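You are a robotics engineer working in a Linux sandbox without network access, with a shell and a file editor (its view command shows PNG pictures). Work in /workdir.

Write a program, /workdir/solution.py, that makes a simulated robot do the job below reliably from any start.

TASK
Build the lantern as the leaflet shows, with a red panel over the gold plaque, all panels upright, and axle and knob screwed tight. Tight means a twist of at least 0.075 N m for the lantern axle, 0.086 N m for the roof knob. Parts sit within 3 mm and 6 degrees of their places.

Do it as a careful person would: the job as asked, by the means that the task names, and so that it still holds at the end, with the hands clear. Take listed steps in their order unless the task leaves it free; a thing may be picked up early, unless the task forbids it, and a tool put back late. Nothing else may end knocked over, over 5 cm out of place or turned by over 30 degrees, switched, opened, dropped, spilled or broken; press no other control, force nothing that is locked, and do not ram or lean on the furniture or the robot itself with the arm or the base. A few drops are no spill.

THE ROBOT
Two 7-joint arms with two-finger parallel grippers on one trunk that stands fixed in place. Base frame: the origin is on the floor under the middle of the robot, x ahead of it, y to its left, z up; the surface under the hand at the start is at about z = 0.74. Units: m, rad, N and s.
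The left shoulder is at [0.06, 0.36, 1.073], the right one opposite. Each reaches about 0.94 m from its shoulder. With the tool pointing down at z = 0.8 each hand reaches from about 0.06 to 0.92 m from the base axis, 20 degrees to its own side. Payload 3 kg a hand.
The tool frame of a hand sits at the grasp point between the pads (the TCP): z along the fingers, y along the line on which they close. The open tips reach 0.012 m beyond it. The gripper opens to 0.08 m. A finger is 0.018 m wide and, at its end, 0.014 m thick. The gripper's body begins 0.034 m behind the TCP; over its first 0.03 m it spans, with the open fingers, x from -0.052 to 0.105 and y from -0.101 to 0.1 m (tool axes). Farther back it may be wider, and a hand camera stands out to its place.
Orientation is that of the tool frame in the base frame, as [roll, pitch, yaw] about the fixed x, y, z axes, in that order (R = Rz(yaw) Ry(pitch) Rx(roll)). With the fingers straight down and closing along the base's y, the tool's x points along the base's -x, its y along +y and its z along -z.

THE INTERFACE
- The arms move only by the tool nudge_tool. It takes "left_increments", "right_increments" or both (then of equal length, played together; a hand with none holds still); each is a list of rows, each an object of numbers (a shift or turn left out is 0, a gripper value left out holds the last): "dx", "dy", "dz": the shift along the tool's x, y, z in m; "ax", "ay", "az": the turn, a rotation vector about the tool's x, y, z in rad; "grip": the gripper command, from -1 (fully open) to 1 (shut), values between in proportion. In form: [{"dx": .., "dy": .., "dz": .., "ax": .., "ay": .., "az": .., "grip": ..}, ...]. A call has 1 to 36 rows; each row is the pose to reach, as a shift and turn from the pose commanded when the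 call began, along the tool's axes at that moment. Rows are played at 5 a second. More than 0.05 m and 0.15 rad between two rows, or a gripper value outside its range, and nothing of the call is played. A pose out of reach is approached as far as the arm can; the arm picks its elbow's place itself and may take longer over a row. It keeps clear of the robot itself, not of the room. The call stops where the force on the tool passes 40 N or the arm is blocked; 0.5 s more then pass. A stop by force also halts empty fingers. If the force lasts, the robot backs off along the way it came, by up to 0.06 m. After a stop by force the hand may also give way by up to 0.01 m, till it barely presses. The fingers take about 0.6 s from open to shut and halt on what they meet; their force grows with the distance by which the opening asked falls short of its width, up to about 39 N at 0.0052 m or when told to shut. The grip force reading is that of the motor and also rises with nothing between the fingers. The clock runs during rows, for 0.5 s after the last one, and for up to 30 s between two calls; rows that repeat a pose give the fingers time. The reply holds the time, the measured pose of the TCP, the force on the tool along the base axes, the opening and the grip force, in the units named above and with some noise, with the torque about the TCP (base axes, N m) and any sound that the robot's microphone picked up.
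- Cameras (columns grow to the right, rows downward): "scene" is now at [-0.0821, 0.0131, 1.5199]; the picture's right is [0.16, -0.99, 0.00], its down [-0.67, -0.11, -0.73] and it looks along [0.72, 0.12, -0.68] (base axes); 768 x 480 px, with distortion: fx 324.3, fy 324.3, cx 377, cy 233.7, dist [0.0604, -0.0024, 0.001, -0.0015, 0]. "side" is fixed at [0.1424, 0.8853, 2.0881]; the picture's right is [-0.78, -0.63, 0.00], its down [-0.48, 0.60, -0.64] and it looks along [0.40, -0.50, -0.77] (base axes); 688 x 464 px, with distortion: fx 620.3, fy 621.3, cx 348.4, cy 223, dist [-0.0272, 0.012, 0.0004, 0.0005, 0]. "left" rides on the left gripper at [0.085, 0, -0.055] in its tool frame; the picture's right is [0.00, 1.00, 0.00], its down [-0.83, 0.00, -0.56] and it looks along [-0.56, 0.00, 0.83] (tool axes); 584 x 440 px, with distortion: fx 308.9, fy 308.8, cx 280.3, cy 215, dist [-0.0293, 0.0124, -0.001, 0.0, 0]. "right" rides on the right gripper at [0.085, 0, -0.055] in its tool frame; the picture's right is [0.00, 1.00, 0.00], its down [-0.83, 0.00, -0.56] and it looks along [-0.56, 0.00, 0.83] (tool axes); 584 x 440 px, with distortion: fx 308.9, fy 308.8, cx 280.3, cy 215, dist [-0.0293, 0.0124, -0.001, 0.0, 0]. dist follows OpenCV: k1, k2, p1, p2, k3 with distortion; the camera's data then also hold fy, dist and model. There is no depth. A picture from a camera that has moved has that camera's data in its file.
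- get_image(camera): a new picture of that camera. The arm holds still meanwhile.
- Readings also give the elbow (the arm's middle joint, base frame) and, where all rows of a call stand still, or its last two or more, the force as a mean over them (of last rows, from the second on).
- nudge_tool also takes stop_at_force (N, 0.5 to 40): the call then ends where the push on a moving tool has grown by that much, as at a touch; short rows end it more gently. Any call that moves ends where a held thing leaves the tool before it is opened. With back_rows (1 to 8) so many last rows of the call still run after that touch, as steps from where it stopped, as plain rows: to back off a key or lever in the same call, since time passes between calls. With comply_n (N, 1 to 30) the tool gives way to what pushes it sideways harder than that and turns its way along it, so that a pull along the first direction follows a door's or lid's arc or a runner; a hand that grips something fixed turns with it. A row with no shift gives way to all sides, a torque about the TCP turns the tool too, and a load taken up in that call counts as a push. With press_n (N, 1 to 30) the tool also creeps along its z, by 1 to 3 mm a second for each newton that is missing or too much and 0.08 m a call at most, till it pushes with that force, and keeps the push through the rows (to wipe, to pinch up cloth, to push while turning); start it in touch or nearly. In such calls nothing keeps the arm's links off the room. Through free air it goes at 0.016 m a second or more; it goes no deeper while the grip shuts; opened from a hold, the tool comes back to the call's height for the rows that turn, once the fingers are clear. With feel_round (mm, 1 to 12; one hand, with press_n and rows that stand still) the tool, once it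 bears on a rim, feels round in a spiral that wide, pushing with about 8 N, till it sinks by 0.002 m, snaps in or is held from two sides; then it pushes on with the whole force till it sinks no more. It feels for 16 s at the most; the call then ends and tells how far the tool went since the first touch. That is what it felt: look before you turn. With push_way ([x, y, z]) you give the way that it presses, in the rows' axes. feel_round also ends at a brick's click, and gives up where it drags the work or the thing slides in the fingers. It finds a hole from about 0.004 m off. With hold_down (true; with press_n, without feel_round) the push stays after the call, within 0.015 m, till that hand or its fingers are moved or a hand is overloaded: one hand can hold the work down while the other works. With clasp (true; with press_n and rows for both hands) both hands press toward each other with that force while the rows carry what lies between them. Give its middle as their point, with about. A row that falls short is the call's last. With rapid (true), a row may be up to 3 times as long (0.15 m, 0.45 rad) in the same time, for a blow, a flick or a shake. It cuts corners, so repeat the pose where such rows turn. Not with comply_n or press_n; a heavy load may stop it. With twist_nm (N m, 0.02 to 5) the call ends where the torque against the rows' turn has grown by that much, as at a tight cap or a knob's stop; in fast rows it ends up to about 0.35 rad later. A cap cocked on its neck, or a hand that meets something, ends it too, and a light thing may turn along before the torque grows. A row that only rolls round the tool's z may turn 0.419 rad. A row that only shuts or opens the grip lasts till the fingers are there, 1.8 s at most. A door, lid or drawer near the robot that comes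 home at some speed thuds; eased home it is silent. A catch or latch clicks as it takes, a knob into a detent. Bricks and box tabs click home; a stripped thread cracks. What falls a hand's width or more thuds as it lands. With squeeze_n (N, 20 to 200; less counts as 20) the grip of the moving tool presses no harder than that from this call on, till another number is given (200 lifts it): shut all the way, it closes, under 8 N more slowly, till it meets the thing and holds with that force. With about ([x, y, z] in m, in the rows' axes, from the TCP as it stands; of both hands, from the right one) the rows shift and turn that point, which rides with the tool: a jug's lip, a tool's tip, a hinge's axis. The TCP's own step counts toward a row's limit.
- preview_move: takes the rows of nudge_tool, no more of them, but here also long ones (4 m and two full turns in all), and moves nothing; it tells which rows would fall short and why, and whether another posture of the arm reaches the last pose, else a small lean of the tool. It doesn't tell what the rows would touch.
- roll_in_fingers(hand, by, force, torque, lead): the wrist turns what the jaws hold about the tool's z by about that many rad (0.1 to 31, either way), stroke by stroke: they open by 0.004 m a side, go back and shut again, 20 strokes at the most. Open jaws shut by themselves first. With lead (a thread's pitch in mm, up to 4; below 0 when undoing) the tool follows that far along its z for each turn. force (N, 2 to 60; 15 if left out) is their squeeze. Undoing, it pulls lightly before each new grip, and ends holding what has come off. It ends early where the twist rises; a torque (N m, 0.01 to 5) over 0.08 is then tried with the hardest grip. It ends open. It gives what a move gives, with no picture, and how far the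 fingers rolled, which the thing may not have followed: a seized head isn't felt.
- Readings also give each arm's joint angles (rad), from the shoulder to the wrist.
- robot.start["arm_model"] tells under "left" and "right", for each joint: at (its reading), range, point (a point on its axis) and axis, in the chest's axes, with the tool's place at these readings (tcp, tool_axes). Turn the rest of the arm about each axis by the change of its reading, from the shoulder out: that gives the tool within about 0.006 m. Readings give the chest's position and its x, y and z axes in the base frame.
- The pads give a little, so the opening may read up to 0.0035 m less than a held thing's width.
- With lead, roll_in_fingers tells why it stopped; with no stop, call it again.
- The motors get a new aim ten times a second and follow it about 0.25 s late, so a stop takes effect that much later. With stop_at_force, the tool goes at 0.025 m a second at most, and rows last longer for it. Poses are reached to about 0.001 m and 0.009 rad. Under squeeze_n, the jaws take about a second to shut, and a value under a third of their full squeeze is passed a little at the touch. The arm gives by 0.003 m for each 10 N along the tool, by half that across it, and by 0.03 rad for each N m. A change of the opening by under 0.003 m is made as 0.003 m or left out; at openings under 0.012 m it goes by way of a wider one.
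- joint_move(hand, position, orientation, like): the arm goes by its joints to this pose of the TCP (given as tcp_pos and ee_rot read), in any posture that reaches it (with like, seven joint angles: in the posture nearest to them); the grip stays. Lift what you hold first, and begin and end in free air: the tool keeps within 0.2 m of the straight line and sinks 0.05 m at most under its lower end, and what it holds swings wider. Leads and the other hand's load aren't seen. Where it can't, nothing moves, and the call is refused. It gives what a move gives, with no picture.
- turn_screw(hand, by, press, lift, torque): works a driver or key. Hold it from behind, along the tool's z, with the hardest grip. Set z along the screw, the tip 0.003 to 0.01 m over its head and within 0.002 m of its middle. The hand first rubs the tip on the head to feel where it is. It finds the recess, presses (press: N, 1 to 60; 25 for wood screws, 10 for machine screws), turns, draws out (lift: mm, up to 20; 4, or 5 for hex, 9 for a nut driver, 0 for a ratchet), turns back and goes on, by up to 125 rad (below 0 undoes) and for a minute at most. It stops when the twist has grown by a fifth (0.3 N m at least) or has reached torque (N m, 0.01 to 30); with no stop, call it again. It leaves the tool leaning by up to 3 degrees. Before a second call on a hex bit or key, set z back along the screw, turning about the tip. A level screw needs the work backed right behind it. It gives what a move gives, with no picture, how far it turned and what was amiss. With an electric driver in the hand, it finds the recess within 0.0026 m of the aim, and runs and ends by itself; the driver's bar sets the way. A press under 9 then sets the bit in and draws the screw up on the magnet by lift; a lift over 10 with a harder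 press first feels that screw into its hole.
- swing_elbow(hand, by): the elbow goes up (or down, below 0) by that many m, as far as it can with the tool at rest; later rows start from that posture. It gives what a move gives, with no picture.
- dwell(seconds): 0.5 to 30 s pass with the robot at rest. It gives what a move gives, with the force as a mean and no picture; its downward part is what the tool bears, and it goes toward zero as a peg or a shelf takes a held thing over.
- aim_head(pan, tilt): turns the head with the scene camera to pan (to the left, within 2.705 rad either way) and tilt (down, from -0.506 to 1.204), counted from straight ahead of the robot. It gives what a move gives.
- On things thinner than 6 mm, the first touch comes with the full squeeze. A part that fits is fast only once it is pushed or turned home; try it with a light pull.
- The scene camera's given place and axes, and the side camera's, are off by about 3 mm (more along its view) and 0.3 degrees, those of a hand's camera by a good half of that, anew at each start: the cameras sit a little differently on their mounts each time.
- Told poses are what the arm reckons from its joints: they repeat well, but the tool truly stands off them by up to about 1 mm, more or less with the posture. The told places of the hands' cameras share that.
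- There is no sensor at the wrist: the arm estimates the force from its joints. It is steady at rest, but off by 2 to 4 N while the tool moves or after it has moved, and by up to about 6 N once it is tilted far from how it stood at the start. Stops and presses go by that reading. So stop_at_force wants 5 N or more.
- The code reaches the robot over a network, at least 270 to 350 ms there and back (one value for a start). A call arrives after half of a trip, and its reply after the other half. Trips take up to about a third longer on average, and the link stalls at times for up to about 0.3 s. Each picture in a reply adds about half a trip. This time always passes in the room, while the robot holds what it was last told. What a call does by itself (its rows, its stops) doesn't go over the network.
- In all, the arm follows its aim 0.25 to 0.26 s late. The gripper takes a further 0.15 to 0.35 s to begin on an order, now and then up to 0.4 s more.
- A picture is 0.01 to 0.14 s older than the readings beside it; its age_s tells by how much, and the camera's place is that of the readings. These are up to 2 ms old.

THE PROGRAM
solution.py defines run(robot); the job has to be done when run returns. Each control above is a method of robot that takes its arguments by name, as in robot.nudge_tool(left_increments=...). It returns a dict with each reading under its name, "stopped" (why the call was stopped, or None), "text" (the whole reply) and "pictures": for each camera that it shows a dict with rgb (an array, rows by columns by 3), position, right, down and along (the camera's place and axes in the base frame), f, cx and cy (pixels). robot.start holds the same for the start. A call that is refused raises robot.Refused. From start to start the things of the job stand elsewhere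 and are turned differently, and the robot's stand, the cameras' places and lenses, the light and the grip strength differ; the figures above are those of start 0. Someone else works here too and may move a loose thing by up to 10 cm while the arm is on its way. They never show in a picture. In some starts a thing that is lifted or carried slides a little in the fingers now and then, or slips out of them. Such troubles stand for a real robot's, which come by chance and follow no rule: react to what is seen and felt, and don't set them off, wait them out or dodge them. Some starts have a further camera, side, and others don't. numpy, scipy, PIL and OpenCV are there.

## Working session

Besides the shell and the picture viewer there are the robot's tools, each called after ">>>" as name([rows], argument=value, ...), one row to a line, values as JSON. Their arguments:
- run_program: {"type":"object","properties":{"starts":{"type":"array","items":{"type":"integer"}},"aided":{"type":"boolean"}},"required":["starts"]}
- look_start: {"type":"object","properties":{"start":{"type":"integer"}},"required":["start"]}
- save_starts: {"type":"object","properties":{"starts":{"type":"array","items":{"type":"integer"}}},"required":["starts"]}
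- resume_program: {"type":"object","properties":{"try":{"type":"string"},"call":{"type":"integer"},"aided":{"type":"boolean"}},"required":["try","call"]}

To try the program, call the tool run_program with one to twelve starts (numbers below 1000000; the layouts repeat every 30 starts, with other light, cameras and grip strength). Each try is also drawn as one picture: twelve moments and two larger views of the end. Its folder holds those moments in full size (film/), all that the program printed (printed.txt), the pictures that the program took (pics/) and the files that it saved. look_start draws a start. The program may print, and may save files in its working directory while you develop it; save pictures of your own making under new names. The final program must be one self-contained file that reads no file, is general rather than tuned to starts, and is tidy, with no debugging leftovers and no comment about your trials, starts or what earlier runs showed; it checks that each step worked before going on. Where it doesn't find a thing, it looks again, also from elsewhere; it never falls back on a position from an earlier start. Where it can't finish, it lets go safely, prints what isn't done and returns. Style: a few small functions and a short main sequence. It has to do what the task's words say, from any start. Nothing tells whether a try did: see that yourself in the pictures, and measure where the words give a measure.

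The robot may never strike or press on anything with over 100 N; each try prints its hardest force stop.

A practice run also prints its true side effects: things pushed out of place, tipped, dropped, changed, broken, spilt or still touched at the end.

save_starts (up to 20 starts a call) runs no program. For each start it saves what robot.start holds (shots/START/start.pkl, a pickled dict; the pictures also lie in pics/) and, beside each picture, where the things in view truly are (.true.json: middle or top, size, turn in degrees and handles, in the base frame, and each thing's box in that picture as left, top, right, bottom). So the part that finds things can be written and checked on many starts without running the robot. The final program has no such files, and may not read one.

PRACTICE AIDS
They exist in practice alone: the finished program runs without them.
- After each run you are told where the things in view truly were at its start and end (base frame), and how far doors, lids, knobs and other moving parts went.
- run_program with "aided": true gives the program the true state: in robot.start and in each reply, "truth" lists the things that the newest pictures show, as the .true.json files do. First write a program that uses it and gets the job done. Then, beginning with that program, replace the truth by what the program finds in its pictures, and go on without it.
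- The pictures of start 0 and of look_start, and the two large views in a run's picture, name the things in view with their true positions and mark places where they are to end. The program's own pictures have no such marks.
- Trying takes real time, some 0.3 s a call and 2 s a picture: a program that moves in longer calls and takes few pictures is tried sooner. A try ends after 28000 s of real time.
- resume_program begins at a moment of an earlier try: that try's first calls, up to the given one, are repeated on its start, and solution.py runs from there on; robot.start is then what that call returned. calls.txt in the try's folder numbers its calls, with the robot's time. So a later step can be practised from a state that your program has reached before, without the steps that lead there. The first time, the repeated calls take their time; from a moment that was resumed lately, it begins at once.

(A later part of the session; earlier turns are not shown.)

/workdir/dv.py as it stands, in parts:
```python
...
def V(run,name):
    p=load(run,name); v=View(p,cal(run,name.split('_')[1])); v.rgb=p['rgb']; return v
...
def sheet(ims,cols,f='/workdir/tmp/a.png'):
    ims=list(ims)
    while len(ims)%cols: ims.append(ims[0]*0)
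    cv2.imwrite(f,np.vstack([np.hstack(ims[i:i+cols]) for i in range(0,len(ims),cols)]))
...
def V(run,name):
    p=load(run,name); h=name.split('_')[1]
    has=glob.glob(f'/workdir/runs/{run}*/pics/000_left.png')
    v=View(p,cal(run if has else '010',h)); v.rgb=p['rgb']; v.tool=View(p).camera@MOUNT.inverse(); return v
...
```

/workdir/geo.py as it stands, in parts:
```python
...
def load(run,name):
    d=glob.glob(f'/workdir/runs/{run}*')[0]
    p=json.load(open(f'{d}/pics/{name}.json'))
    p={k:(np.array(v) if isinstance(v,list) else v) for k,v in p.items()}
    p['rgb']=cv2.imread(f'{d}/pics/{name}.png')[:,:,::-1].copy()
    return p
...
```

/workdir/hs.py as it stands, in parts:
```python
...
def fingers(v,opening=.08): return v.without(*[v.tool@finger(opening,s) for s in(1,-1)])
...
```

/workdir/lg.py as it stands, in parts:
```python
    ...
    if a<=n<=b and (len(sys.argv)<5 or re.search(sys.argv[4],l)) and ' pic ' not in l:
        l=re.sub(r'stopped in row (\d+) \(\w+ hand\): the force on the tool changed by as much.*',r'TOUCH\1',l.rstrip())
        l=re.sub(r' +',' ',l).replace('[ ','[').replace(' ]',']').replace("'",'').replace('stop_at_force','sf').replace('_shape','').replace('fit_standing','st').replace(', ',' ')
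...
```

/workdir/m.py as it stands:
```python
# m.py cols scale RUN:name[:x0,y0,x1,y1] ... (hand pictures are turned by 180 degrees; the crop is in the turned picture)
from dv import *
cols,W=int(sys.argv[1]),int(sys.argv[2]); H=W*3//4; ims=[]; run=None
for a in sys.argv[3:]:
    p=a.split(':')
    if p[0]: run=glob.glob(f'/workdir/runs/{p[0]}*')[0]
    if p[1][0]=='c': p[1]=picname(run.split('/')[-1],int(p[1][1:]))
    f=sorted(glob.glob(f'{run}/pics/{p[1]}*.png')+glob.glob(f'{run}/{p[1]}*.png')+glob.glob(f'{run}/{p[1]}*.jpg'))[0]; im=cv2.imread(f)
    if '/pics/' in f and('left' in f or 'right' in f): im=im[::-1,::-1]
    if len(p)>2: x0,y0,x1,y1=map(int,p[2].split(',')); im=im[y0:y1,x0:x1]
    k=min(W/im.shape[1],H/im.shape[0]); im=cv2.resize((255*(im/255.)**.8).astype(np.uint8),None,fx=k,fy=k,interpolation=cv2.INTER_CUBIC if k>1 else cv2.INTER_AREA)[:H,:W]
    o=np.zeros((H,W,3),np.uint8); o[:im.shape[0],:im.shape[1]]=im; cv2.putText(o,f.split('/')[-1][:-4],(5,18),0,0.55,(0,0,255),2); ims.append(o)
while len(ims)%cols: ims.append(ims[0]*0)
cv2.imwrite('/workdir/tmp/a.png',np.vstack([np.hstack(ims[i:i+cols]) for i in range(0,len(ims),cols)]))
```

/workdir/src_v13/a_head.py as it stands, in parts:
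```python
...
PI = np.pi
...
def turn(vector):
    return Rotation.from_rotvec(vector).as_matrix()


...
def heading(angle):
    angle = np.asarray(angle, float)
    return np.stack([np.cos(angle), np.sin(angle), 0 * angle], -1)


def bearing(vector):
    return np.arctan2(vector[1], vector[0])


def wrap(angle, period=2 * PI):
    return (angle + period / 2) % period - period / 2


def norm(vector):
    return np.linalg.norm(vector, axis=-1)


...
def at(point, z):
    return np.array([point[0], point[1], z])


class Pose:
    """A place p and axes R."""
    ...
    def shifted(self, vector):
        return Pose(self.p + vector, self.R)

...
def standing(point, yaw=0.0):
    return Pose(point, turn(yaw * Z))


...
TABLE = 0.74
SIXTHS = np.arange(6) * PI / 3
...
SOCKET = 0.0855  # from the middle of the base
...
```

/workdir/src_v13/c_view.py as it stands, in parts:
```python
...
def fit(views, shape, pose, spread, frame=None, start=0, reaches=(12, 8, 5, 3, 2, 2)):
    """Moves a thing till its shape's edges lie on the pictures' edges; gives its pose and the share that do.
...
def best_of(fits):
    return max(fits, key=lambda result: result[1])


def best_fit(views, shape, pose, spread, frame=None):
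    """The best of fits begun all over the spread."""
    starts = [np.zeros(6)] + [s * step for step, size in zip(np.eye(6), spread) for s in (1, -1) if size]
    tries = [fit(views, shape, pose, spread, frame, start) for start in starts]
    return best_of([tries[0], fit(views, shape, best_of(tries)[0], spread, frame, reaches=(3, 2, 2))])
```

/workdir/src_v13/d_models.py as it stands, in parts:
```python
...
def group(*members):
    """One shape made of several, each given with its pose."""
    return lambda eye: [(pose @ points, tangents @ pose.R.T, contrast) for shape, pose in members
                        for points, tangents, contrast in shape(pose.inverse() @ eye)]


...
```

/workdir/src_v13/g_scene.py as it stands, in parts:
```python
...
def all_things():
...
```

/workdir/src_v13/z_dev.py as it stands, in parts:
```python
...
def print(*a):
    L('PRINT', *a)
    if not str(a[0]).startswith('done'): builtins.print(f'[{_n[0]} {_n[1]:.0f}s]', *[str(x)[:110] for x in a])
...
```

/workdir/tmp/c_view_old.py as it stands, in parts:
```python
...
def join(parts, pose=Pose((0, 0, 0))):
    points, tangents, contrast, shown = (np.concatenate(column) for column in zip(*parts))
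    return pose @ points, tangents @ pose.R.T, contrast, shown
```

```bash
cd /workdir && for r in 245 249; do echo == $r; ls runs/037_start$r/pics/*.png | sed 's/.*\///; s/.png//' | tr '\n' ' ' | tail -c 1100; echo; done; grep -n -E 'roll|joint' runs/037_start24[59]/calls.txt
```

```text
== 245
10_left 013_left 018_left 025_left 028_left 030_left 035_left 048_left 049_right 050_scene 054_left 057_left 062_left 070_left 073_left 075_left 078_left 084_left 086_left 093_left 095_left 098_left 099_right 101_scene 104_right 107_right 111_right 119_right 122_left 125_left 129_left 136_left 138_left 140_left 145_left 150_left 152_left 154_left 159_left 165_left 167_left 169_left 174_left 181_left 183_left 185_left 189_left 194_left 196_left 198_left 202_left 207_left 209_left 211_left 215_left 222_left 224_left 226_left 229_left 237_left 239_left 242_right 245_right 248_right 254_right 256_right 260_left 262_left 265_left 272_left 275_left 284_left 285_right 288_left 289_right 293_left 294_right 295_scene 298_left 300_left 302_left 305_left 307_left 310_left 312_left 314_left 316_left 318_left 322_left 329_left 331_left 334_right 336_right 340_right 348_right 350_right 352_right 354_right 358_right 366_right 368_right 371_left 373_left 375_left 380_left 387_left 390_right 392_right 394_right 397_right 405_right 407_right 413_right 415_right 421_right 423_right 428_right 431_right 
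== 249
ene 123_right 125_right 130_right 140_right 142_right 144_right 148_right 153_right 156_left 159_left 163_left 168_left 171_left 173_left 176_left 185_left 187_left 189_left 192_left 199_left 201_left 203_left 207_left 215_left 217_left 219_left 232_left 233_right 236_left 237_right 240_left 241_right 242_scene 245_left 247_left 251_left 253_left 255_left 258_left 266_left 268_left 270_left 273_left 278_left 282_right 284_right 287_right 293_right 296_right 298_right 300_right 303_right 310_right 312_right 315_right 317_right 320_right 326_right 328_right 332_right 334_right 338_right 344_right 346_right 350_right 352_right 355_right 363_right 365_right 367_right 370_right 374_right 383_right 385_right 388_left 391_left 393_left 397_left 402_left 404_left 406_left 416_left 417_right 420_left 421_right 424_left 425_right 426_scene 429_left 431_left 434_right 436_right 439_right 442_right 444_right 447_right 452_right 459_right 461_right 463_right 465_right 469_right 474_right 476_right 478_right 482_right 488_right 490_right 496_right 498_right 504_right 506_right 511_right 513_right 
runs/037_start245/calls.txt:62:62 217.8 s roll_in_fingers
runs/037_start245/calls.txt:69:69 280.2 s roll_in_fingers
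runs/037_start245/calls.txt:366:366 1043.7 s roll_in_fingers
runs/037_start245/calls.txt:373:373 1125.4 s roll_in_fingers
runs/037_start245/calls.txt:380:380 1179.3 s roll_in_fingers
runs/037_start249/calls.txt:76:76 256.4 s roll_in_fingers
runs/037_start249/calls.txt:83:83 316.9 s roll_in_fingers
runs/037_start249/calls.txt:444:444 1256.8 s roll_in_fingers
runs/037_start249/calls.txt:451:451 1338.7 s roll_in_fingers
runs/037_start249/calls.txt:458:458 1395.0 s roll_in_fingers
```

```bash
cd /workdir && python m.py 4 400 037_start245:265 :272 :275 :298 :300 :302 :305 :307 037_start249:388 :393 :397 :402 :406 :439 :452 :459
```

```text
(no output)
```

View /workdir/tmp/a.png

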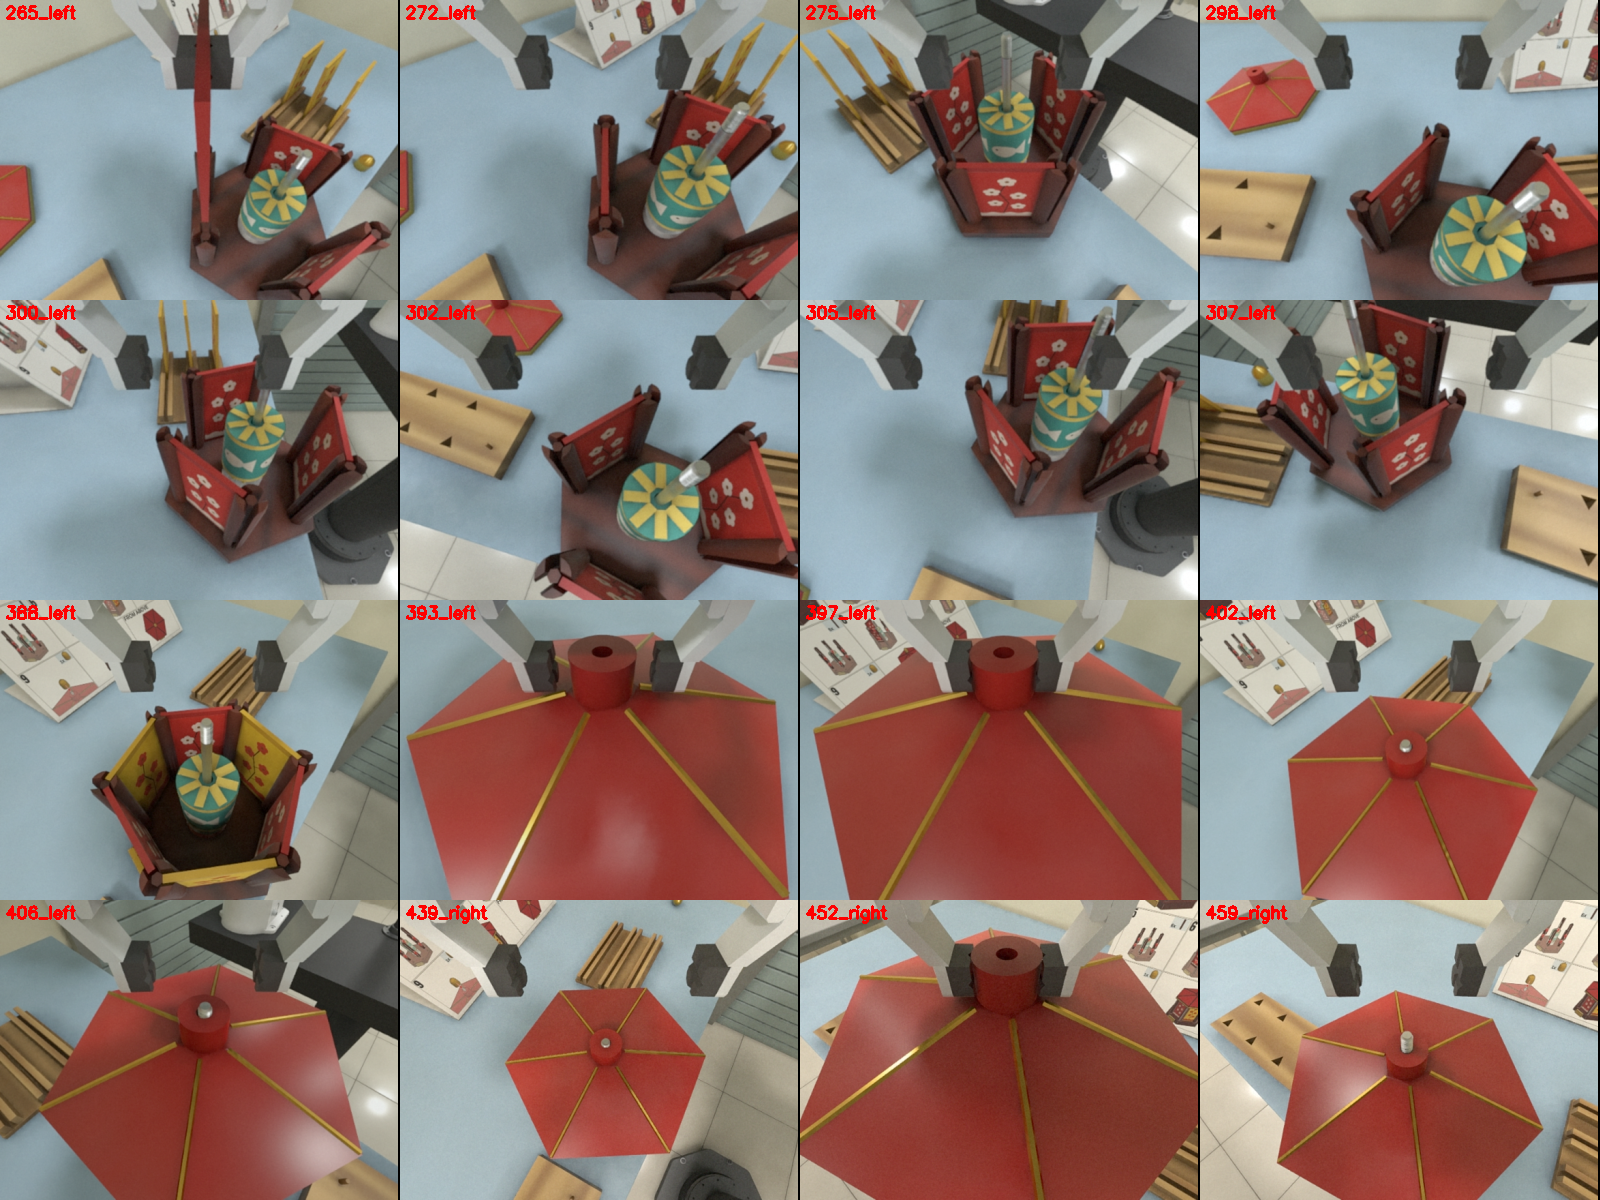

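```bash
cd /workdir && grep -n "def V(" -A 16 dv.py; cat > t86.py <<'E'
from cs import *
r='037_start249'; T=all_things(); roof=T['roof']
B=standing((.5685,-.0815,TABLE),np.radians(165-90-30))
posts=[standing(at(SOCKET*heading(a),.01),a) for a in SIXTHS]
marks=group((partial(tip_shape,low=.12),Pose(.022*Z)),*[(post_shape,p) for p in posts])
v=V(r,'388_left'); v=fingers(v,.05)
for d in ((0,0,0),(.003,0,0),(-.003,0,0),(0,.003,0),(0,-.003,0)):
    P,s=best_fit([v],marks,B.shifted(np.array(d)),(.003,.003,.0005,.002,.002,.025)); print('lantern',P.p.round(4),round(np.degrees(P.yaw),1),round(s,2))
for n,z in(('397_left',.964),('402_left',.885),('404_left',.885),('406_left',.885),('452_right',.964),('459_right',.88)):
    v=V(r,n); P,s=best_of(best_fit([v],roof.shape,standing(at(B.p,z),B.yaw+a),(.003,.003,.004,.02,.02,.05)) for a in(-.13,0,.13)); print(n,P.p.round(4),round(np.degrees(P.yaw),1),P.R[:,2].round(3),round(s,2))
r='037_start245'; pan=T['red panel 3']; B=standing((.5445,.1143,TABLE),np.radians(-101.5-120))
for k in range(6):
    a=SIXTHS[k]+PI/6; seat=B@standing(at(SOCKET*.866*heading(a),.023),a+PI/2)
    if norm(seat.p[:2]-(.594,.169))<.02:
        vs=[fingers(V(r,n),.05) for n in('272_left','275_left')]
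        for z in (0,.008,.016,.025,.034):
            P,s=best_fit(vs,pan.seated_shape,seat.shifted(z*Z),(.002,.002,.003,.004,.004,.02)); print('panel',z,((P.p-seat.p)*1e3).round(1),round(s,2))
E
python t86.py
```

```text
18:def V(run,name):
19-    p=load(run,name); v=View(p,cal(run,name.split('_')[1])); v.rgb=p['rgb']; return v
20-def crop(v,samples,sc=3,pad=15,size=None,g=0.7):
21-    im=draw(v,v.rgb,samples,sc,g=g); q=v.project(samples[0]); a=np.clip(q.min(0)-pad,0,None)*sc; b=(q.max(0)+pad)*sc
22-    im=im[int(a[1]):int(b[1]),int(a[0]):int(b[0])][::-1,::-1]
23-    if size:
24-        k=size/max(im.shape[:2]); im=cv2.resize(im,None,fx=k,fy=k,interpolation=cv2.INTER_AREA)[:size,:size]; o=np.zeros((size,size,3),np.uint8); o[:im.shape[0],:im.shape[1]]=im; return o
25-    return im
26-def sheet(ims,cols,f='/workdir/tmp/a.png'):
27-    ims=list(ims)
28-    while len(ims)%cols: ims.append(ims[0]*0)
29-    cv2.imwrite(f,np.vstack([np.hstack(ims[i:i+cols]) for i in range(0,len(ims),cols)]))
30-def samples(shape,pose,v):
31-    pts=np.concatenate([e[0] for e in shape(pose.inverse()@v.camera.p)]); return pose@pts
32-def draw(v,rgb,pts,sc=2,col=(0,255,0),im=None,g=0.7):
33-    if im is None: im=cv2.resize((255*(rgb[:,:,::-1]/255.)**g).astype(np.uint8),None,fx=sc,fy=sc,interpolation=cv2.INTER_CUBIC)
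34-    for q in v.project(pts): cv2.circle(im,(int((q[0]+.5)*sc*16-8),int((q[1]+.5)*sc*16-8)),18,col,-1,cv2.LINE_AA,4)
--
43:def V(run,name):
44-    p=load(run,name); h=name.split('_')[1]
45-    has=glob.glob(f'/workdir/runs/{run}*/pics/000_left.png')
46-    v=View(p,cal(run if has else '010',h)); v.rgb=p['rgb']; v.tool=View(p).camera@MOUNT.inverse(); return v
47-def tilt_of(P): return rotvec(P.R)
48-def gfit(groups,shape,k0,ks,reaches=(5,3,3,2,2,2)):
49-    """groups: [(views,pose,spread)]; shape(eye,k). joint fit of shape params and poses"""
50-    k0=np.array(k0,float); ks=np.array(ks,float); n=len(k0); N=n+6*len(groups); x=np.zeros(N)
51-    def P(i,x):
52-        _,pose,sp=groups[i]; y=x[n+6*i:n+6*i+6]*np.array(sp); return Pose(pose.p+y[:3],turn(y[3:])@pose.R)
53-    for reach in reaches:
54-        J=[];G=[];W=[]
55-        for i,(views,_,_) in enumerate(groups):
56-            now=P(i,x)
57-            for v in views:
58-                eye=now.inverse()@v.camera.p
59-                def S(x): return list(map(np.concatenate,zip(*shape(eye,k0+x[:n]*ks))))
lantern [ 0.57   -0.0824  0.7391] 45.1 0.41
lantern [ 0.5701 -0.0824  0.739 ] 45.1 0.42
lantern [ 0.5699 -0.0824  0.7391] 45.1 0.41
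lantern [ 0.5699 -0.0824  0.7391] 45.1 0.41
lantern [ 0.57   -0.0825  0.739 ] 45.1 0.42
397_left [ 0.5697 -0.0826  0.9636] 42.6 [-0.001  0.006  1.   ] 0.58
402_left [ 0.5701 -0.0829  0.8889] 32.6 [0.004 0.002 1.   ] 0.88
404_left [ 0.5701 -0.0827  0.8889] 32.6 [0.004 0.002 1.   ] 0.76
406_left [ 0.5705 -0.0829  0.8895] 32.6 [0.003 0.    1.   ] 0.77
452_right [ 0.5697 -0.0835  0.9641] 45.0 [-0.002 -0.     1.   ] 0.76
459_right [ 0.5693 -0.0818  0.8802] 44.8 [0.004 0.002 1.   ] 0.9
panel 0 [ 1.3 -0.1  1. ] 0.81
panel 0.008 [-0.7  1.5  8.8] 0.78
panel 0.016 [-0.7  1.5  8.9] 0.78
panel 0.025 [-4.7  4.3 25.5] 0.48
panel 0.034 [-1.1 -3.9 33.2] 0.34
```

```bash
cd /workdir && cat > t87.py <<'E'
from cs import *
import sys
roof=all_things()['roof']
for r in sorted(x.split('/')[1] for x in glob.glob(f'runs/{sys.argv[1]}*')):
    names=sorted(f.split('/')[-1][:-4] for f in glob.glob(f'runs/{r}/pics/*.png') if 'scene' not in f and 'side' not in f); out=[]
    for n in names[len(names)//2:]:
        p=load(r,n); rgb=p['rgb'].astype(float)
        if ((rgb[...,0]>1.8*rgb[...,1])&(rgb[...,0]>60)).mean()<.5: continue
        v=V(r,n); c=v.tool.p
        P,s=best_of(fit([v],roof.shape,Pose(c-.05*Z,turn(a*Z)),(.002,.002,.003,.02,.02,.05)) for a in np.arange(12)*PI/36)
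        if s>.4: out.append('%s z%.2f lean%.2f %.1f (%.2f)'%(n[:3],c[2],np.arccos(-v.tool.R[2,2]),np.degrees(wrap(bearing(v.tool.R[:,1])-P.yaw,PI/3)),s))
    print(r,' | '.join(out))
E
timeout 500 python -u t87.py 037; sed -n '345,362p' runs/037_start249/calls.txt | tr '\n' ';'
```

```text
037_start238 456 z1.02 lean0.35 22.8 (0.75) | 463 z1.02 lean0.35 23.0 (0.74)
037_start239 400 z0.79 lean0.36 -22.5 (0.76)
037_start240 
037_start241 
037_start242 342 z0.79 lean0.35 23.0 (0.75) | 347 z1.01 lean0.36 22.6 (0.73) | 354 z1.02 lean0.35 22.6 (0.73)
037_start243 
037_start244 298 z0.79 lean0.00 7.3 (0.68) | 302 z1.01 lean0.01 7.5 (0.56) | 309 z1.01 lean0.01 7.6 (0.58)
037_start245 375 z0.79 lean0.35 -22.7 (0.75) | 380 z1.02 lean0.35 -22.5 (0.75)
037_start246 372 z0.79 lean0.35 -7.7 (0.82) | 377 z1.02 lean0.34 -7.5 (0.85)
037_start247 351 z0.79 lean0.01 7.7 (0.76) | 355 z1.01 lean0.01 -7.9 (0.62)
037_start248 389 z0.79 lean0.00 -22.6 (0.66) | 393 z1.01 lean0.00 -22.5 (0.68)
037_start249 393 z0.79 lean0.00 -7.5 (0.68) | 397 z1.01 lean0.01 -4.6 (0.58) | 444 z0.94 lean0.01 22.4 (0.70) | 447 z1.01 lean0.00 22.4 (0.77) | 452 z1.01 lean0.00 22.5 (0.76)
345 932.0 s get_image;346 935.4 s nudge_tool;347 935.9 s get_image;348 938.0 s nudge_tool;349 946.0 s nudge_tool;350 948.0 s nudge_tool;351 948.4 s get_image;352 950.0 s nudge_tool;353 955.1 s nudge_tool;354 956.6 s nudge_tool;355 958.0 s nudge_tool;356 958.3 s get_image;357 961.6 s nudge_tool;358 962.0 s get_image;359 965.9 s nudge_tool;360 966.3 s get_image;361 969.9 s nudge_tool;362 971.2 s nudge_tool;
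```

```bash
cd /workdir && for r in runs/03[1-6]*/log.txt runs/02[89]*/log.txt; do grep -A 4 '> drag' $r | grep -E "stop_at_force" -A1 | cut -c1-260 | sed -E 's/q \[[^]]*\]//; s/stopped in row/R/' | cut -c1-175; done | head -70
```

```text
[102 281s] nudge r 12 {'stop_at_force': 6} [0.6744, -0.0847, 0.7757] F [-1.0, -0.2, 2.5] o 0.0 23.3  R 8 (right hand): the force on the tool changed by as much as was asked; t
[103 284s] nudge r 14  [0.55, -0.0308, 0.8068] F [-1.3, -0.4, 0.7] o 0.0 23.4  
[93 271s] nudge l 11 {'stop_at_force': 6} [0.7623, 0.1428, 0.7761] F [-0.6, -0.5, -0.2] o 0.0 20.2  R 8 (left hand): the force on the tool changed by as much as was asked; the
[35 98s] nudge r 11 {'stop_at_force': 6} [0.6376, -0.0394, 0.7766] F [1.0, 1.6, 0.0] o 0.0 19.4  R 7 (right hand): the force on the tool changed by as much as was asked; the c
[36 101s] nudge r 11  [0.5544, -0.036, 0.8075] F [0.5, 2.8, 0.7] o 0.0 19.5  
[30 78s] nudge r 10 {'stop_at_force': 6} [0.8026, -0.0672, 0.7763] F [-1.1, -0.1, 0.7] o 0.0 20.5  R 7 (right hand): the force on the tool changed by as much as was asked; the
[31 83s] nudge r 21  [0.5762, 0.0061, 0.8073] F [-0.9, 0.2, -0.9] o 0.0 20.6  
[70 191s] nudge l 12 {'stop_at_force': 6} [0.8126, 0.024, 0.7785] F [-0.9, -1.2, 0.4] o 0.0 20.7  R 8 (left hand): the force on the tool changed by as much as was asked; the c
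[71 196s] nudge l 20  [0.6025, -0.0044, 0.8087] F [-0.6, -1.4, -1.5] o 0.0 21.1  
--
[79 222s] nudge l 11 {'stop_at_force': 6} [0.646, 0.0013, 0.7765] F [-1.2, 0.8, 0.5] o 0.0 0.1  R 8 (left hand): the force on the tool changed by as much as was asked; the com
[80 225s] nudge l 8  [0.6077, 0.0214, 0.8074] F [-0.7, -2.3, -0.4] o 0.0 0.0  
[58 169s] nudge l 12 {'stop_at_force': 6} [0.8185, 0.061, 0.778] F [0.9, 2.3, 1.8] o 0.0001 0.1  R 9 (left hand): the force on the tool passed its limit at 40 N (the readings 
[58 169s] PRINT trouble: the left hand R 9 (left hand): the force on the tool passed its limit at 40 N (the readings are from after the stop); the commanded pose is now the me
--
[72 204s] nudge l 11 {'stop_at_force': 6} [0.818, 0.062, 0.7779] F [0.6, 1.5, 0.8] o 0.0 28.2  R 8 (left hand): the force on the tool changed by as much as was asked; the comm
[73 206s] nudge l 21  [0.8174, 0.0628, 0.778] F [0.0, 0.9, 0.0] o 0.0085 0.0  R 2 (left hand): the force on the tool passed its limit at 40 N (the readings are from after the 
--
[87 242s] nudge l 11 {'stop_at_force': 6} [0.8175, 0.0622, 0.778] F [1.3, 0.0, 0.9] o 0.0 26.8  R 8 (left hand): the force on the tool changed by as much as was asked; the com
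[88 248s] nudge l 21  [0.591, 0.0111, 0.8079] F [1.8, -0.3, -0.2] o 0.0 25.9  
[57 146s] nudge r 11 {'stop_at_force': 6} [0.6769, -0.1555, 0.7777] F [-0.7, -0.2, 1.1] o 0.0 24.1  R 8 (right hand): the force on the tool changed by as much as was asked; th
[58 149s] nudge r 7  [0.6478, -0.1466, 0.8105] F [0.2, 0.5, 0.6] o 0.0 24.2  
--
[66 184s] nudge r 11 {'stop_at_force': 6} [0.6736, -0.1523, 0.7771] F [0.4, -0.2, 1.6] o 0.0 20.9  R 8 (right hand): the force on the tool changed by as much as was asked; the
[67 186s] nudge r 7  [0.6477, -0.1377, 0.8099] F [-2.1, -0.7, -1.2] o 0.0 20.6  
--
[75 223s] nudge r 11 {'stop_at_force': 6} [0.661, -0.144, 0.7778] F [-2.5, 1.3, -1.3] o 0.0 24.4  R 8 (right hand): the force on the tool changed by as much as was asked; the 
[76 226s] nudge r 7  [0.6353, -0.1287, 0.809] F [-0.6, -1.3, 0.2] o 0.0 24.2  
[33 98s] nudge r 20 {'stop_at_force': 6} [0.7194, 0.0321, 0.7764] F [-0.4, -4.2, -1.4] o 0.0 20.0  R 13 (right hand): the force on the tool changed by as much as was asked; th
[34 102s] nudge r 18  [0.5759, -0.0023, 0.8075] F [-0.5, -3.6, -3.0] o 0.0 19.8  
[68 186s] nudge l 23 {'stop_at_force': 6} [0.7018, 0.1326, 0.7755] F [0.9, -1.4, 0.2] o 0.0 20.2  R 16 (left hand): the force on the tool changed by as much as was asked; the 
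[69 191s] nudge l 22  [0.5053, 0.1243, 0.806] F [-1.6, -2.4, 0.4] o 0.0 19.7  
--
[77 214s] nudge l 22 {'stop_at_force': 6} [0.5134, 0.1074, 0.7755] F [0.0, 0.3, 1.6] o 0.0 22.8  R 14 (left hand): the force on the tool changed by as much as was asked; the c
[78 217s] nudge l 9  [0.4928, 0.1002, 0.8065] F [-1.1, -1.3, 0.4] o 0.0 23.7  
[70 196s] nudge r 22 {'stop_at_force': 6} [0.7168, -0.0829, 0.7758] F [-0.6, -0.7, 0.7] o 0.0 19.1  R 15 (right hand): the force on the tool changed by as much as was asked; t
[71 201s] nudge r 22  [0.5181, -0.0812, 0.8068] F [0.9, -0.2, -1.1] o 0.0 18.6  
[45 136s] nudge r 20 {'stop_at_force': 6} [0.8156, -0.0089, 0.7782] F [0.2, 0.2, -1.8] o 0.0 0.1  R 15 (right hand): the force on the tool changed by as much as was asked; the
[46 141s] nudge r 24  [0.5772, -0.0007, 0.8092] F [-0.4, 1.3, -2.7] o 0.0 0.0  
[31 80s] nudge r 22 {'stop_at_force': 6} [0.667, -0.1509, 0.777] F [0.9, 0.8, -0.8] o 0.0 18.1  R 15 (right hand): the force on the tool changed by as much as was asked; the c
[32 83s] nudge r 10  [0.6731, -0.1223, 0.8095] F [0.4, 0.7, -1.1] o 0.0 18.4  
--
[51 162s] nudge r 21 {'stop_at_force': 6} [0.7894, -0.0613, 0.7759] F [2.7, 0.1, 0.3] o 0.0 18.3  R 15 (right hand): the force on the tool changed by as much as was asked; the
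[52 168s] nudge r 23  [0.5813, 0.015, 0.8065] F [1.6, 1.1, -0.3] o 0.0 18.8  
[29 76s] nudge l 21 {'stop_at_force': 6} [0.7422, 0.0127, 0.7768] F [0.0, 2.7, 0.1] o 0.0 27.8  R 13 (left hand): the force on the tool changed by as much as was asked; the co
[30 80s] nudge l 19  [0.5782, -0.0015, 0.8081] F [-0.4, 4.4, -1.7] o 0.0 27.8  
[29 75s] nudge r 24 {'stop_at_force': 6} [0.7855, -0.034, 0.7758] F [2.2, 0.1, 1.7] o 0.0 12.2  R 17 (right hand): the force on the tool changed by as much as was asked; the c
[30 81s] nudge r 23  [0.5788, 0.0067, 0.8071] F [1.3, 0.8, -0.7] o 0.0 12.1  
[34 95s] nudge l 21 {'stop_at_force': 6} [0.6933, 0.0338, 0.7765] F [-0.6, 0.3, -0.1] o 0.0 16.7  R 14 (left hand): the force on the tool changed by as much as was asked; the 
[35 100s] nudge l 17  [0.5656, 0.0141, 0.8076] F [-0.8, 0.8, 0.0] o 0.0 17.5  
[21 57s] nudge r 22 {'stop_at_force': 6} [0.7219, -0.2162, 0.7784] F [1.2, 1.5, -0.7] o 0.0 21.3  R 16 (right hand): the force on the tool changed by as much as was asked; the
[22 60s] nudge r 10  [0.7497, -0.2234, 0.8106] F [0.5, 0.4, -0.4] o 0.0 21.5  
--
[42 141s] nudge r 23 {'stop_at_force': 6} [0.7011, -0.0795, 0.7767] F [0.5, 0.8, -0.2] o 0.0 25.3  R 15 (right hand): the force on the tool changed by as much as was asked; th
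[43 146s] nudge r 20  [0.5225, -0.0782, 0.8062] F [-0.2, -0.2, -1.6] o 0.0 26.0  
[45 126s] nudge r 23 {'stop_at_force': 6} [0.6971, 0.0118, 0.7768] F [0.5, -1.5, 0.4] o 0.0 19.5  R 15 (right hand): the force on the tool changed by as much as was asked; the
[46 131s] nudge r 16  [0.5786, -0.0045, 0.8081] F [1.1, -1.1, 0.1] o 0.0 19.6  
[36 107s] nudge l 21 {'stop_at_force': 6} [0.6782, -0.0325, 0.7755] F [-0.5, -0.6, 1.0] o 0.0 16.5  R 13 (left hand): the force on the tool changed by as much as was asked; th
[37 111s] nudge l 15  [0.5774, 0.0096, 0.8059] F [-2.1, 0.4, -2.0] o 0.0 16.1  
[156 384s] nudge r 1 {'stop_at_force': 6} [0.7496, -0.0221, 0.7759] F [-0.3, -0.7, 0.6] o 0.0 22.2  R 1 (right hand): the force on the tool changed by as much as was asked; th
[157 388s] nudge r 17  [0.5794, 0.0057, 0.806] F [0.2, -0.4, -0.7] o 0.0 22.1  
[45 113s] nudge r 1 {'stop_at_force': 6} [0.7199, -0.0021, 0.7758] F [-0.6, -0.7, 0.1] o 0.0 26.6  R 1 (right hand): the force on the tool changed by as much as was asked; the
[46 117s] nudge r 15  [0.5774, -0.0021, 0.8065] F [0.2, 0.0, -1.0] o 0.0 26.3  
[32 83s] nudge l 1 {'stop_at_force': 6} [0.5847, 0.3508, 0.778] F [1.6, 0.4, 0.4] o 0.0 15.6  R 1 (left hand): the force on the tool changed by as much as was asked; the comma
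[33 85s] nudge l 7  [0.5836, 0.3187, 0.8114] F [0.9, 0.5, -0.3] o 0.0 15.7  
--
[43 127s] nudge l 1 {'stop_at_force': 6} [0.5862, 0.3231, 0.7776] F [0.3, 0.4, 0.6] o 0.0 16.4  R 1 (left hand): the force on the tool changed by as much as was asked; the com
[44 129s] nudge l 7  [0.6105, 0.3368, 0.8102] F [0.3, -0.1, -0.2] o 0.0 16.2  
--
[56 185s] nudge l 1 {'stop_at_force': 6} [0.6075, 0.3314, 0.7779] F [1.1, 0.5, -0.9] o 0.0007 1.8  R 1 (left hand): the force on the tool passed its limit at 40 N (the reading
```

```bash
cd /workdir && cat > t88.py <<'E'
# for each run: the last hand picture with the open lantern (before the roof) and the last picture (knob)
from cs import *
import sys
A=[];B=[]
for r in sorted(x.split('/')[1] for x in glob.glob(f'runs/{sys.argv[1]}*')):
    names=sorted(f.split('/')[-1][:-4] for f in glob.glob(f'runs/{r}/pics/*.png') if 'scene' not in f and 'side' not in f)
    def im(n): return cv2.imread(f'runs/{r}/pics/{n}.png')[::-1,::-1]
    def teal(n): i=im(n).astype(float); return ((i[...,1]>1.5*i[...,2])&(i[...,0]>1.3*i[...,2])&(i[...,1]>i[...,0])&(i[...,1]>70)).mean()
    n=next((n for n in names[::-1] if teal(n)>.002),names[-1])
    for L,k in((A,n),(B,names[-1])):
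        o=cv2.resize((255*(im(k)/255.)**.75).astype(np.uint8),(400,301),interpolation=cv2.INTER_AREA); cv2.putText(o,r[9:]+' '+k,(5,18),0,.55,(0,0,255),2); L.append(o)
sheet(A,4); sheet(B,4,'/workdir/tmp/b.png')
E
python t88.py 037
```

```text
(no output)
```

View /workdir/tmp/a.png

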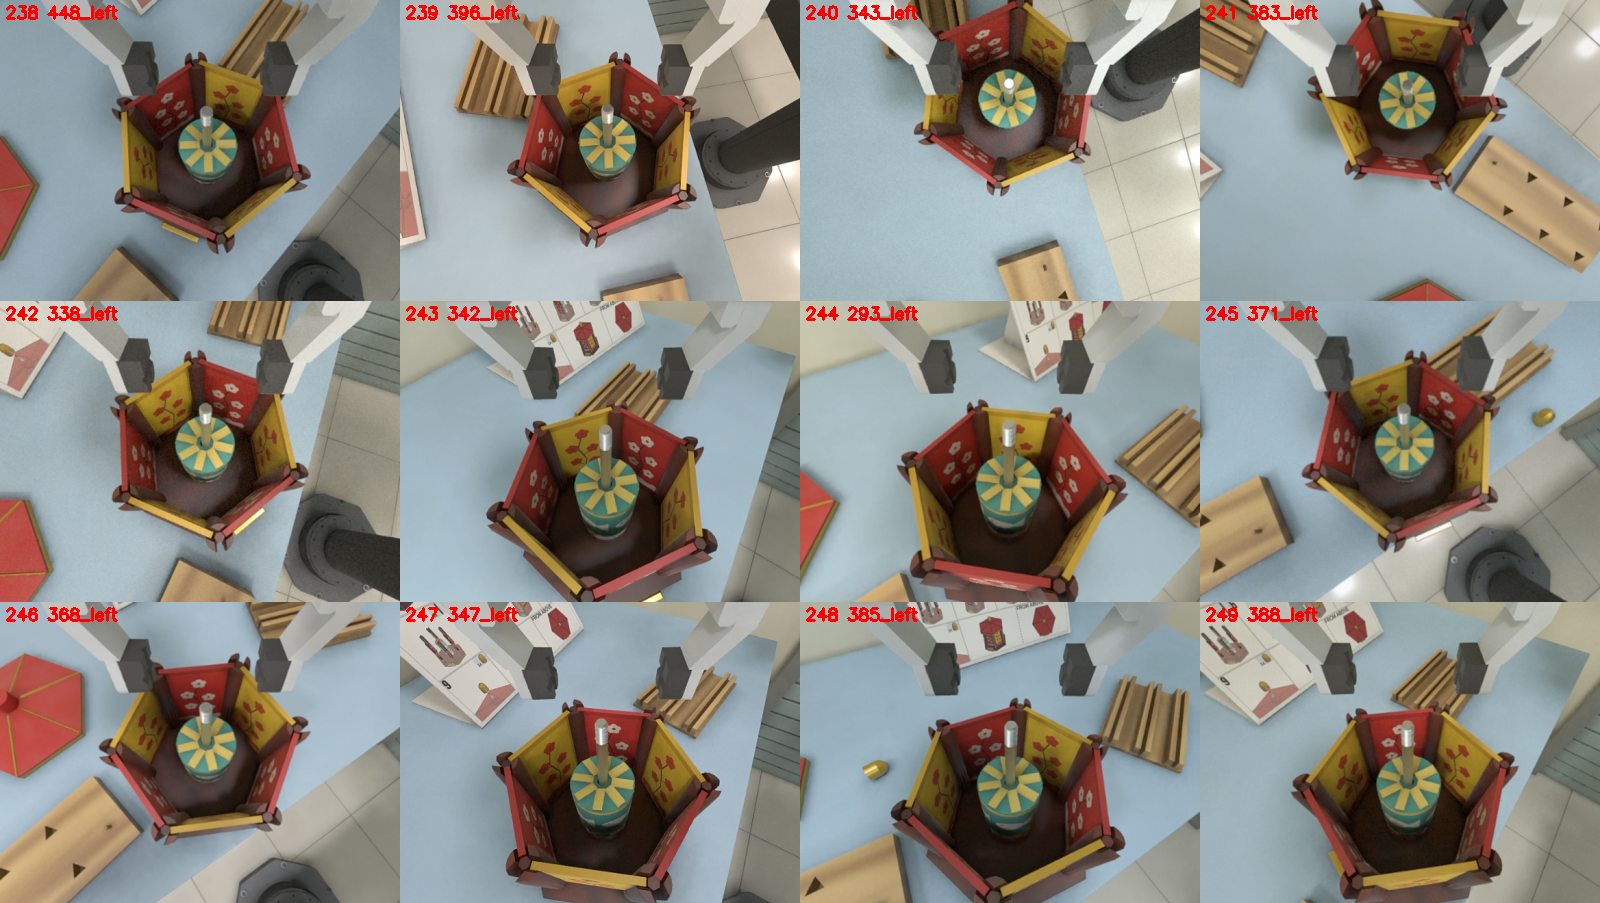

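View /workdir/tmp/b.png

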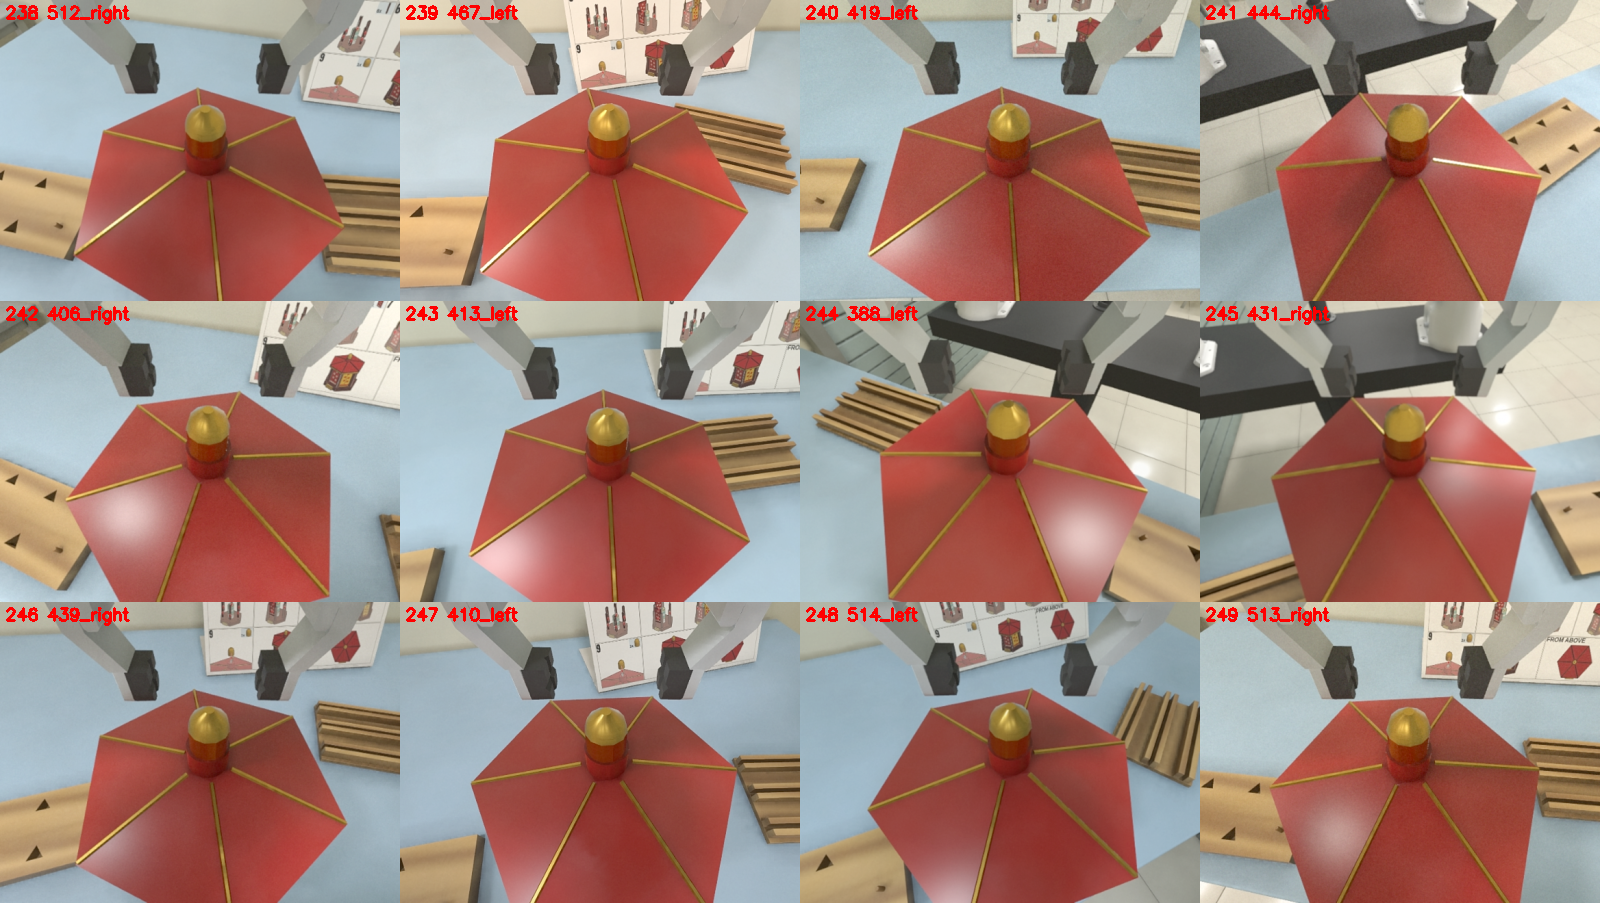

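```bash
cd /workdir; grep -l "twist_nm" runs/*/solution.py | head -20; echo; for f in $(grep -l "twist_nm" runs/*/solution.py | head -8); do d=$(dirname $f); echo == $d; cat $d/printed.txt $d/log.txt 2>/dev/null | grep -i -E "twist|torque|tq| T " | cut -c1-230 | head -14; done; ls *.md *.txt 2>/dev/null
```

```text
(no output)
```

```bash
cd /workdir; echo; grep -h -E "roll_" runs/0[23]*/log.txt | grep -E "o 0.01[0-9]" | sed -E 's/.*(by.: [0-9]+).*\] (.*)$/\1 \2/' | cut -c1-170 | sort | uniq -c | sort -rn | head -30; for d in runs/00* runs/01*; do grep -H -i -E "torque|twist" $d/printed.txt 2>/dev/null | cut -c1-260 | head -6; done | head -50
```

```text
     23 by': 16  fingers rolled: 16.005 strokes: 7
     18 by': 11  fingers rolled: 10.996 strokes: 5
      3 by': 16  fingers rolled: 15.533 strokes: 6
      2 by': 16 o 0.0145  fingers rolled: 15.533 strokes: 6
      1 by': 9 o 0.0144 0.1  fingers rolled: 9.355 strokes: 5
      1 by': 7 o 0.0146 0.1  fingers rolled: 6.999 strokes: 4
      1 by': 7 o 0.0145 0.0  fingers rolled: 6.999 strokes: 4
      1 by': 2 o 0.0146 the twist at the wrist rose to the torque asked for fingers rolled: 0.314 strokes: 2
      1 by': 2 o 0.0145  fingers rolled: 2.007 strokes: 2
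      1 by': 2 o 0.0143 the twist at the wrist rose to the torque asked for fingers rolled: 0.035 strokes: 2
      1 by': 16 the twist at the wrist rose to the torque asked for fingers rolled: 3.019 strokes: 4
      1 by': 16 o 0.0146  fingers rolled: 16.005 strokes: 7
      1 by': 16 o 0.0145 the twist at the wrist rose to the torque asked for fingers rolled: 2.251 strokes: 3
      1 by': 16 o 0.0145  fingers rolled: 9.495 strokes: 7
      1 by': 16 o 0.0145  fingers rolled: 16.005 strokes: 7
      1 by': 16 o 0.0144 0.0  fingers rolled: 16.005 strokes: 7
      1 by': 16 o 0.0143 the twist at the wrist rose to the torque asked for fingers rolled: 3.246 strokes: 5
      1 by': 16 o 0.0143  fingers rolled: 5.69 strokes: 7
      1 by': 16 o 0.0143  fingers rolled: 16.005 strokes: 7
      1 by': 16 o 0.0143  fingers rolled: 11.624 strokes: 6
      1 by': 16 o 0.0142 the twist at the wrist rose to the torque asked for fingers rolled: 2.251 strokes: 3
      1 by': 16 o 0.0141  fingers rolled: 15.533 strokes: 6
      1 by': 16  fingers rolled: 15.533 strokes: 7
      1 by': 16  fingers rolled: 13.439 strokes: 7
      1 by': 15 o 0.0145 0.1  fingers rolled: 15.533 strokes: 6
      1 by': 14 o 0.0144 0.0  fingers rolled: 14.713 strokes: 6
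      1 by': 11 the twist at the wrist rose to the torque asked for fingers rolled: 5.271 strokes: 4
runs/003_start0/printed.txt:left_torque: [0.09, -0.05, 0.1]
runs/003_start0/printed.txt:right_torque: [-0.05, -0.29, -0.03]
runs/011_start4/printed.txt:left_torque: [0.09, 0.07, 0.11]
runs/011_start4/printed.txt:right_torque: [-0.22, -0.13, 0.05]
runs/011_start4/printed.txt:['stopped', 'text', 'time', 'left_tcp_pos', 'left_ee_rot', 'left_ft_force', 'left_mean force', 'left_torque', 'left_opening', 'left_finger_force', 'left_joint angles', 'left_elbow', 'right_tcp_pos', 'right_ee_rot', 'right_ft_force',
runs/011_start4/printed.txt:left_torque: [-0.08, 0.18, 0.16]
runs/011_start4/printed.txt:right_torque: [-0.31, -0.04, 0.08]
runs/012_start4/printed.txt: left t 181.7 cmd [0.6316 0.0263 0.9279] at [0.6318, 0.0264, 0.9272] [-3.141, -0.007, 1.129] F [1.8, 1.0, 0.7] T [-0.28, 0.26, 0.07] open 0.0143 0.1 stop the twist at the wrist rose to the torque asked for
runs/012_start4/printed.txt:    | stopped: the twist at the wrist rose to the torque asked for
runs/019_start4/printed.txt:    rep=robot.roll_in_fingers(hand='left',by=31,lead=1.5,torque=0.15,force=60); L.show(rep); L.sync(rep); L.pic()
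```

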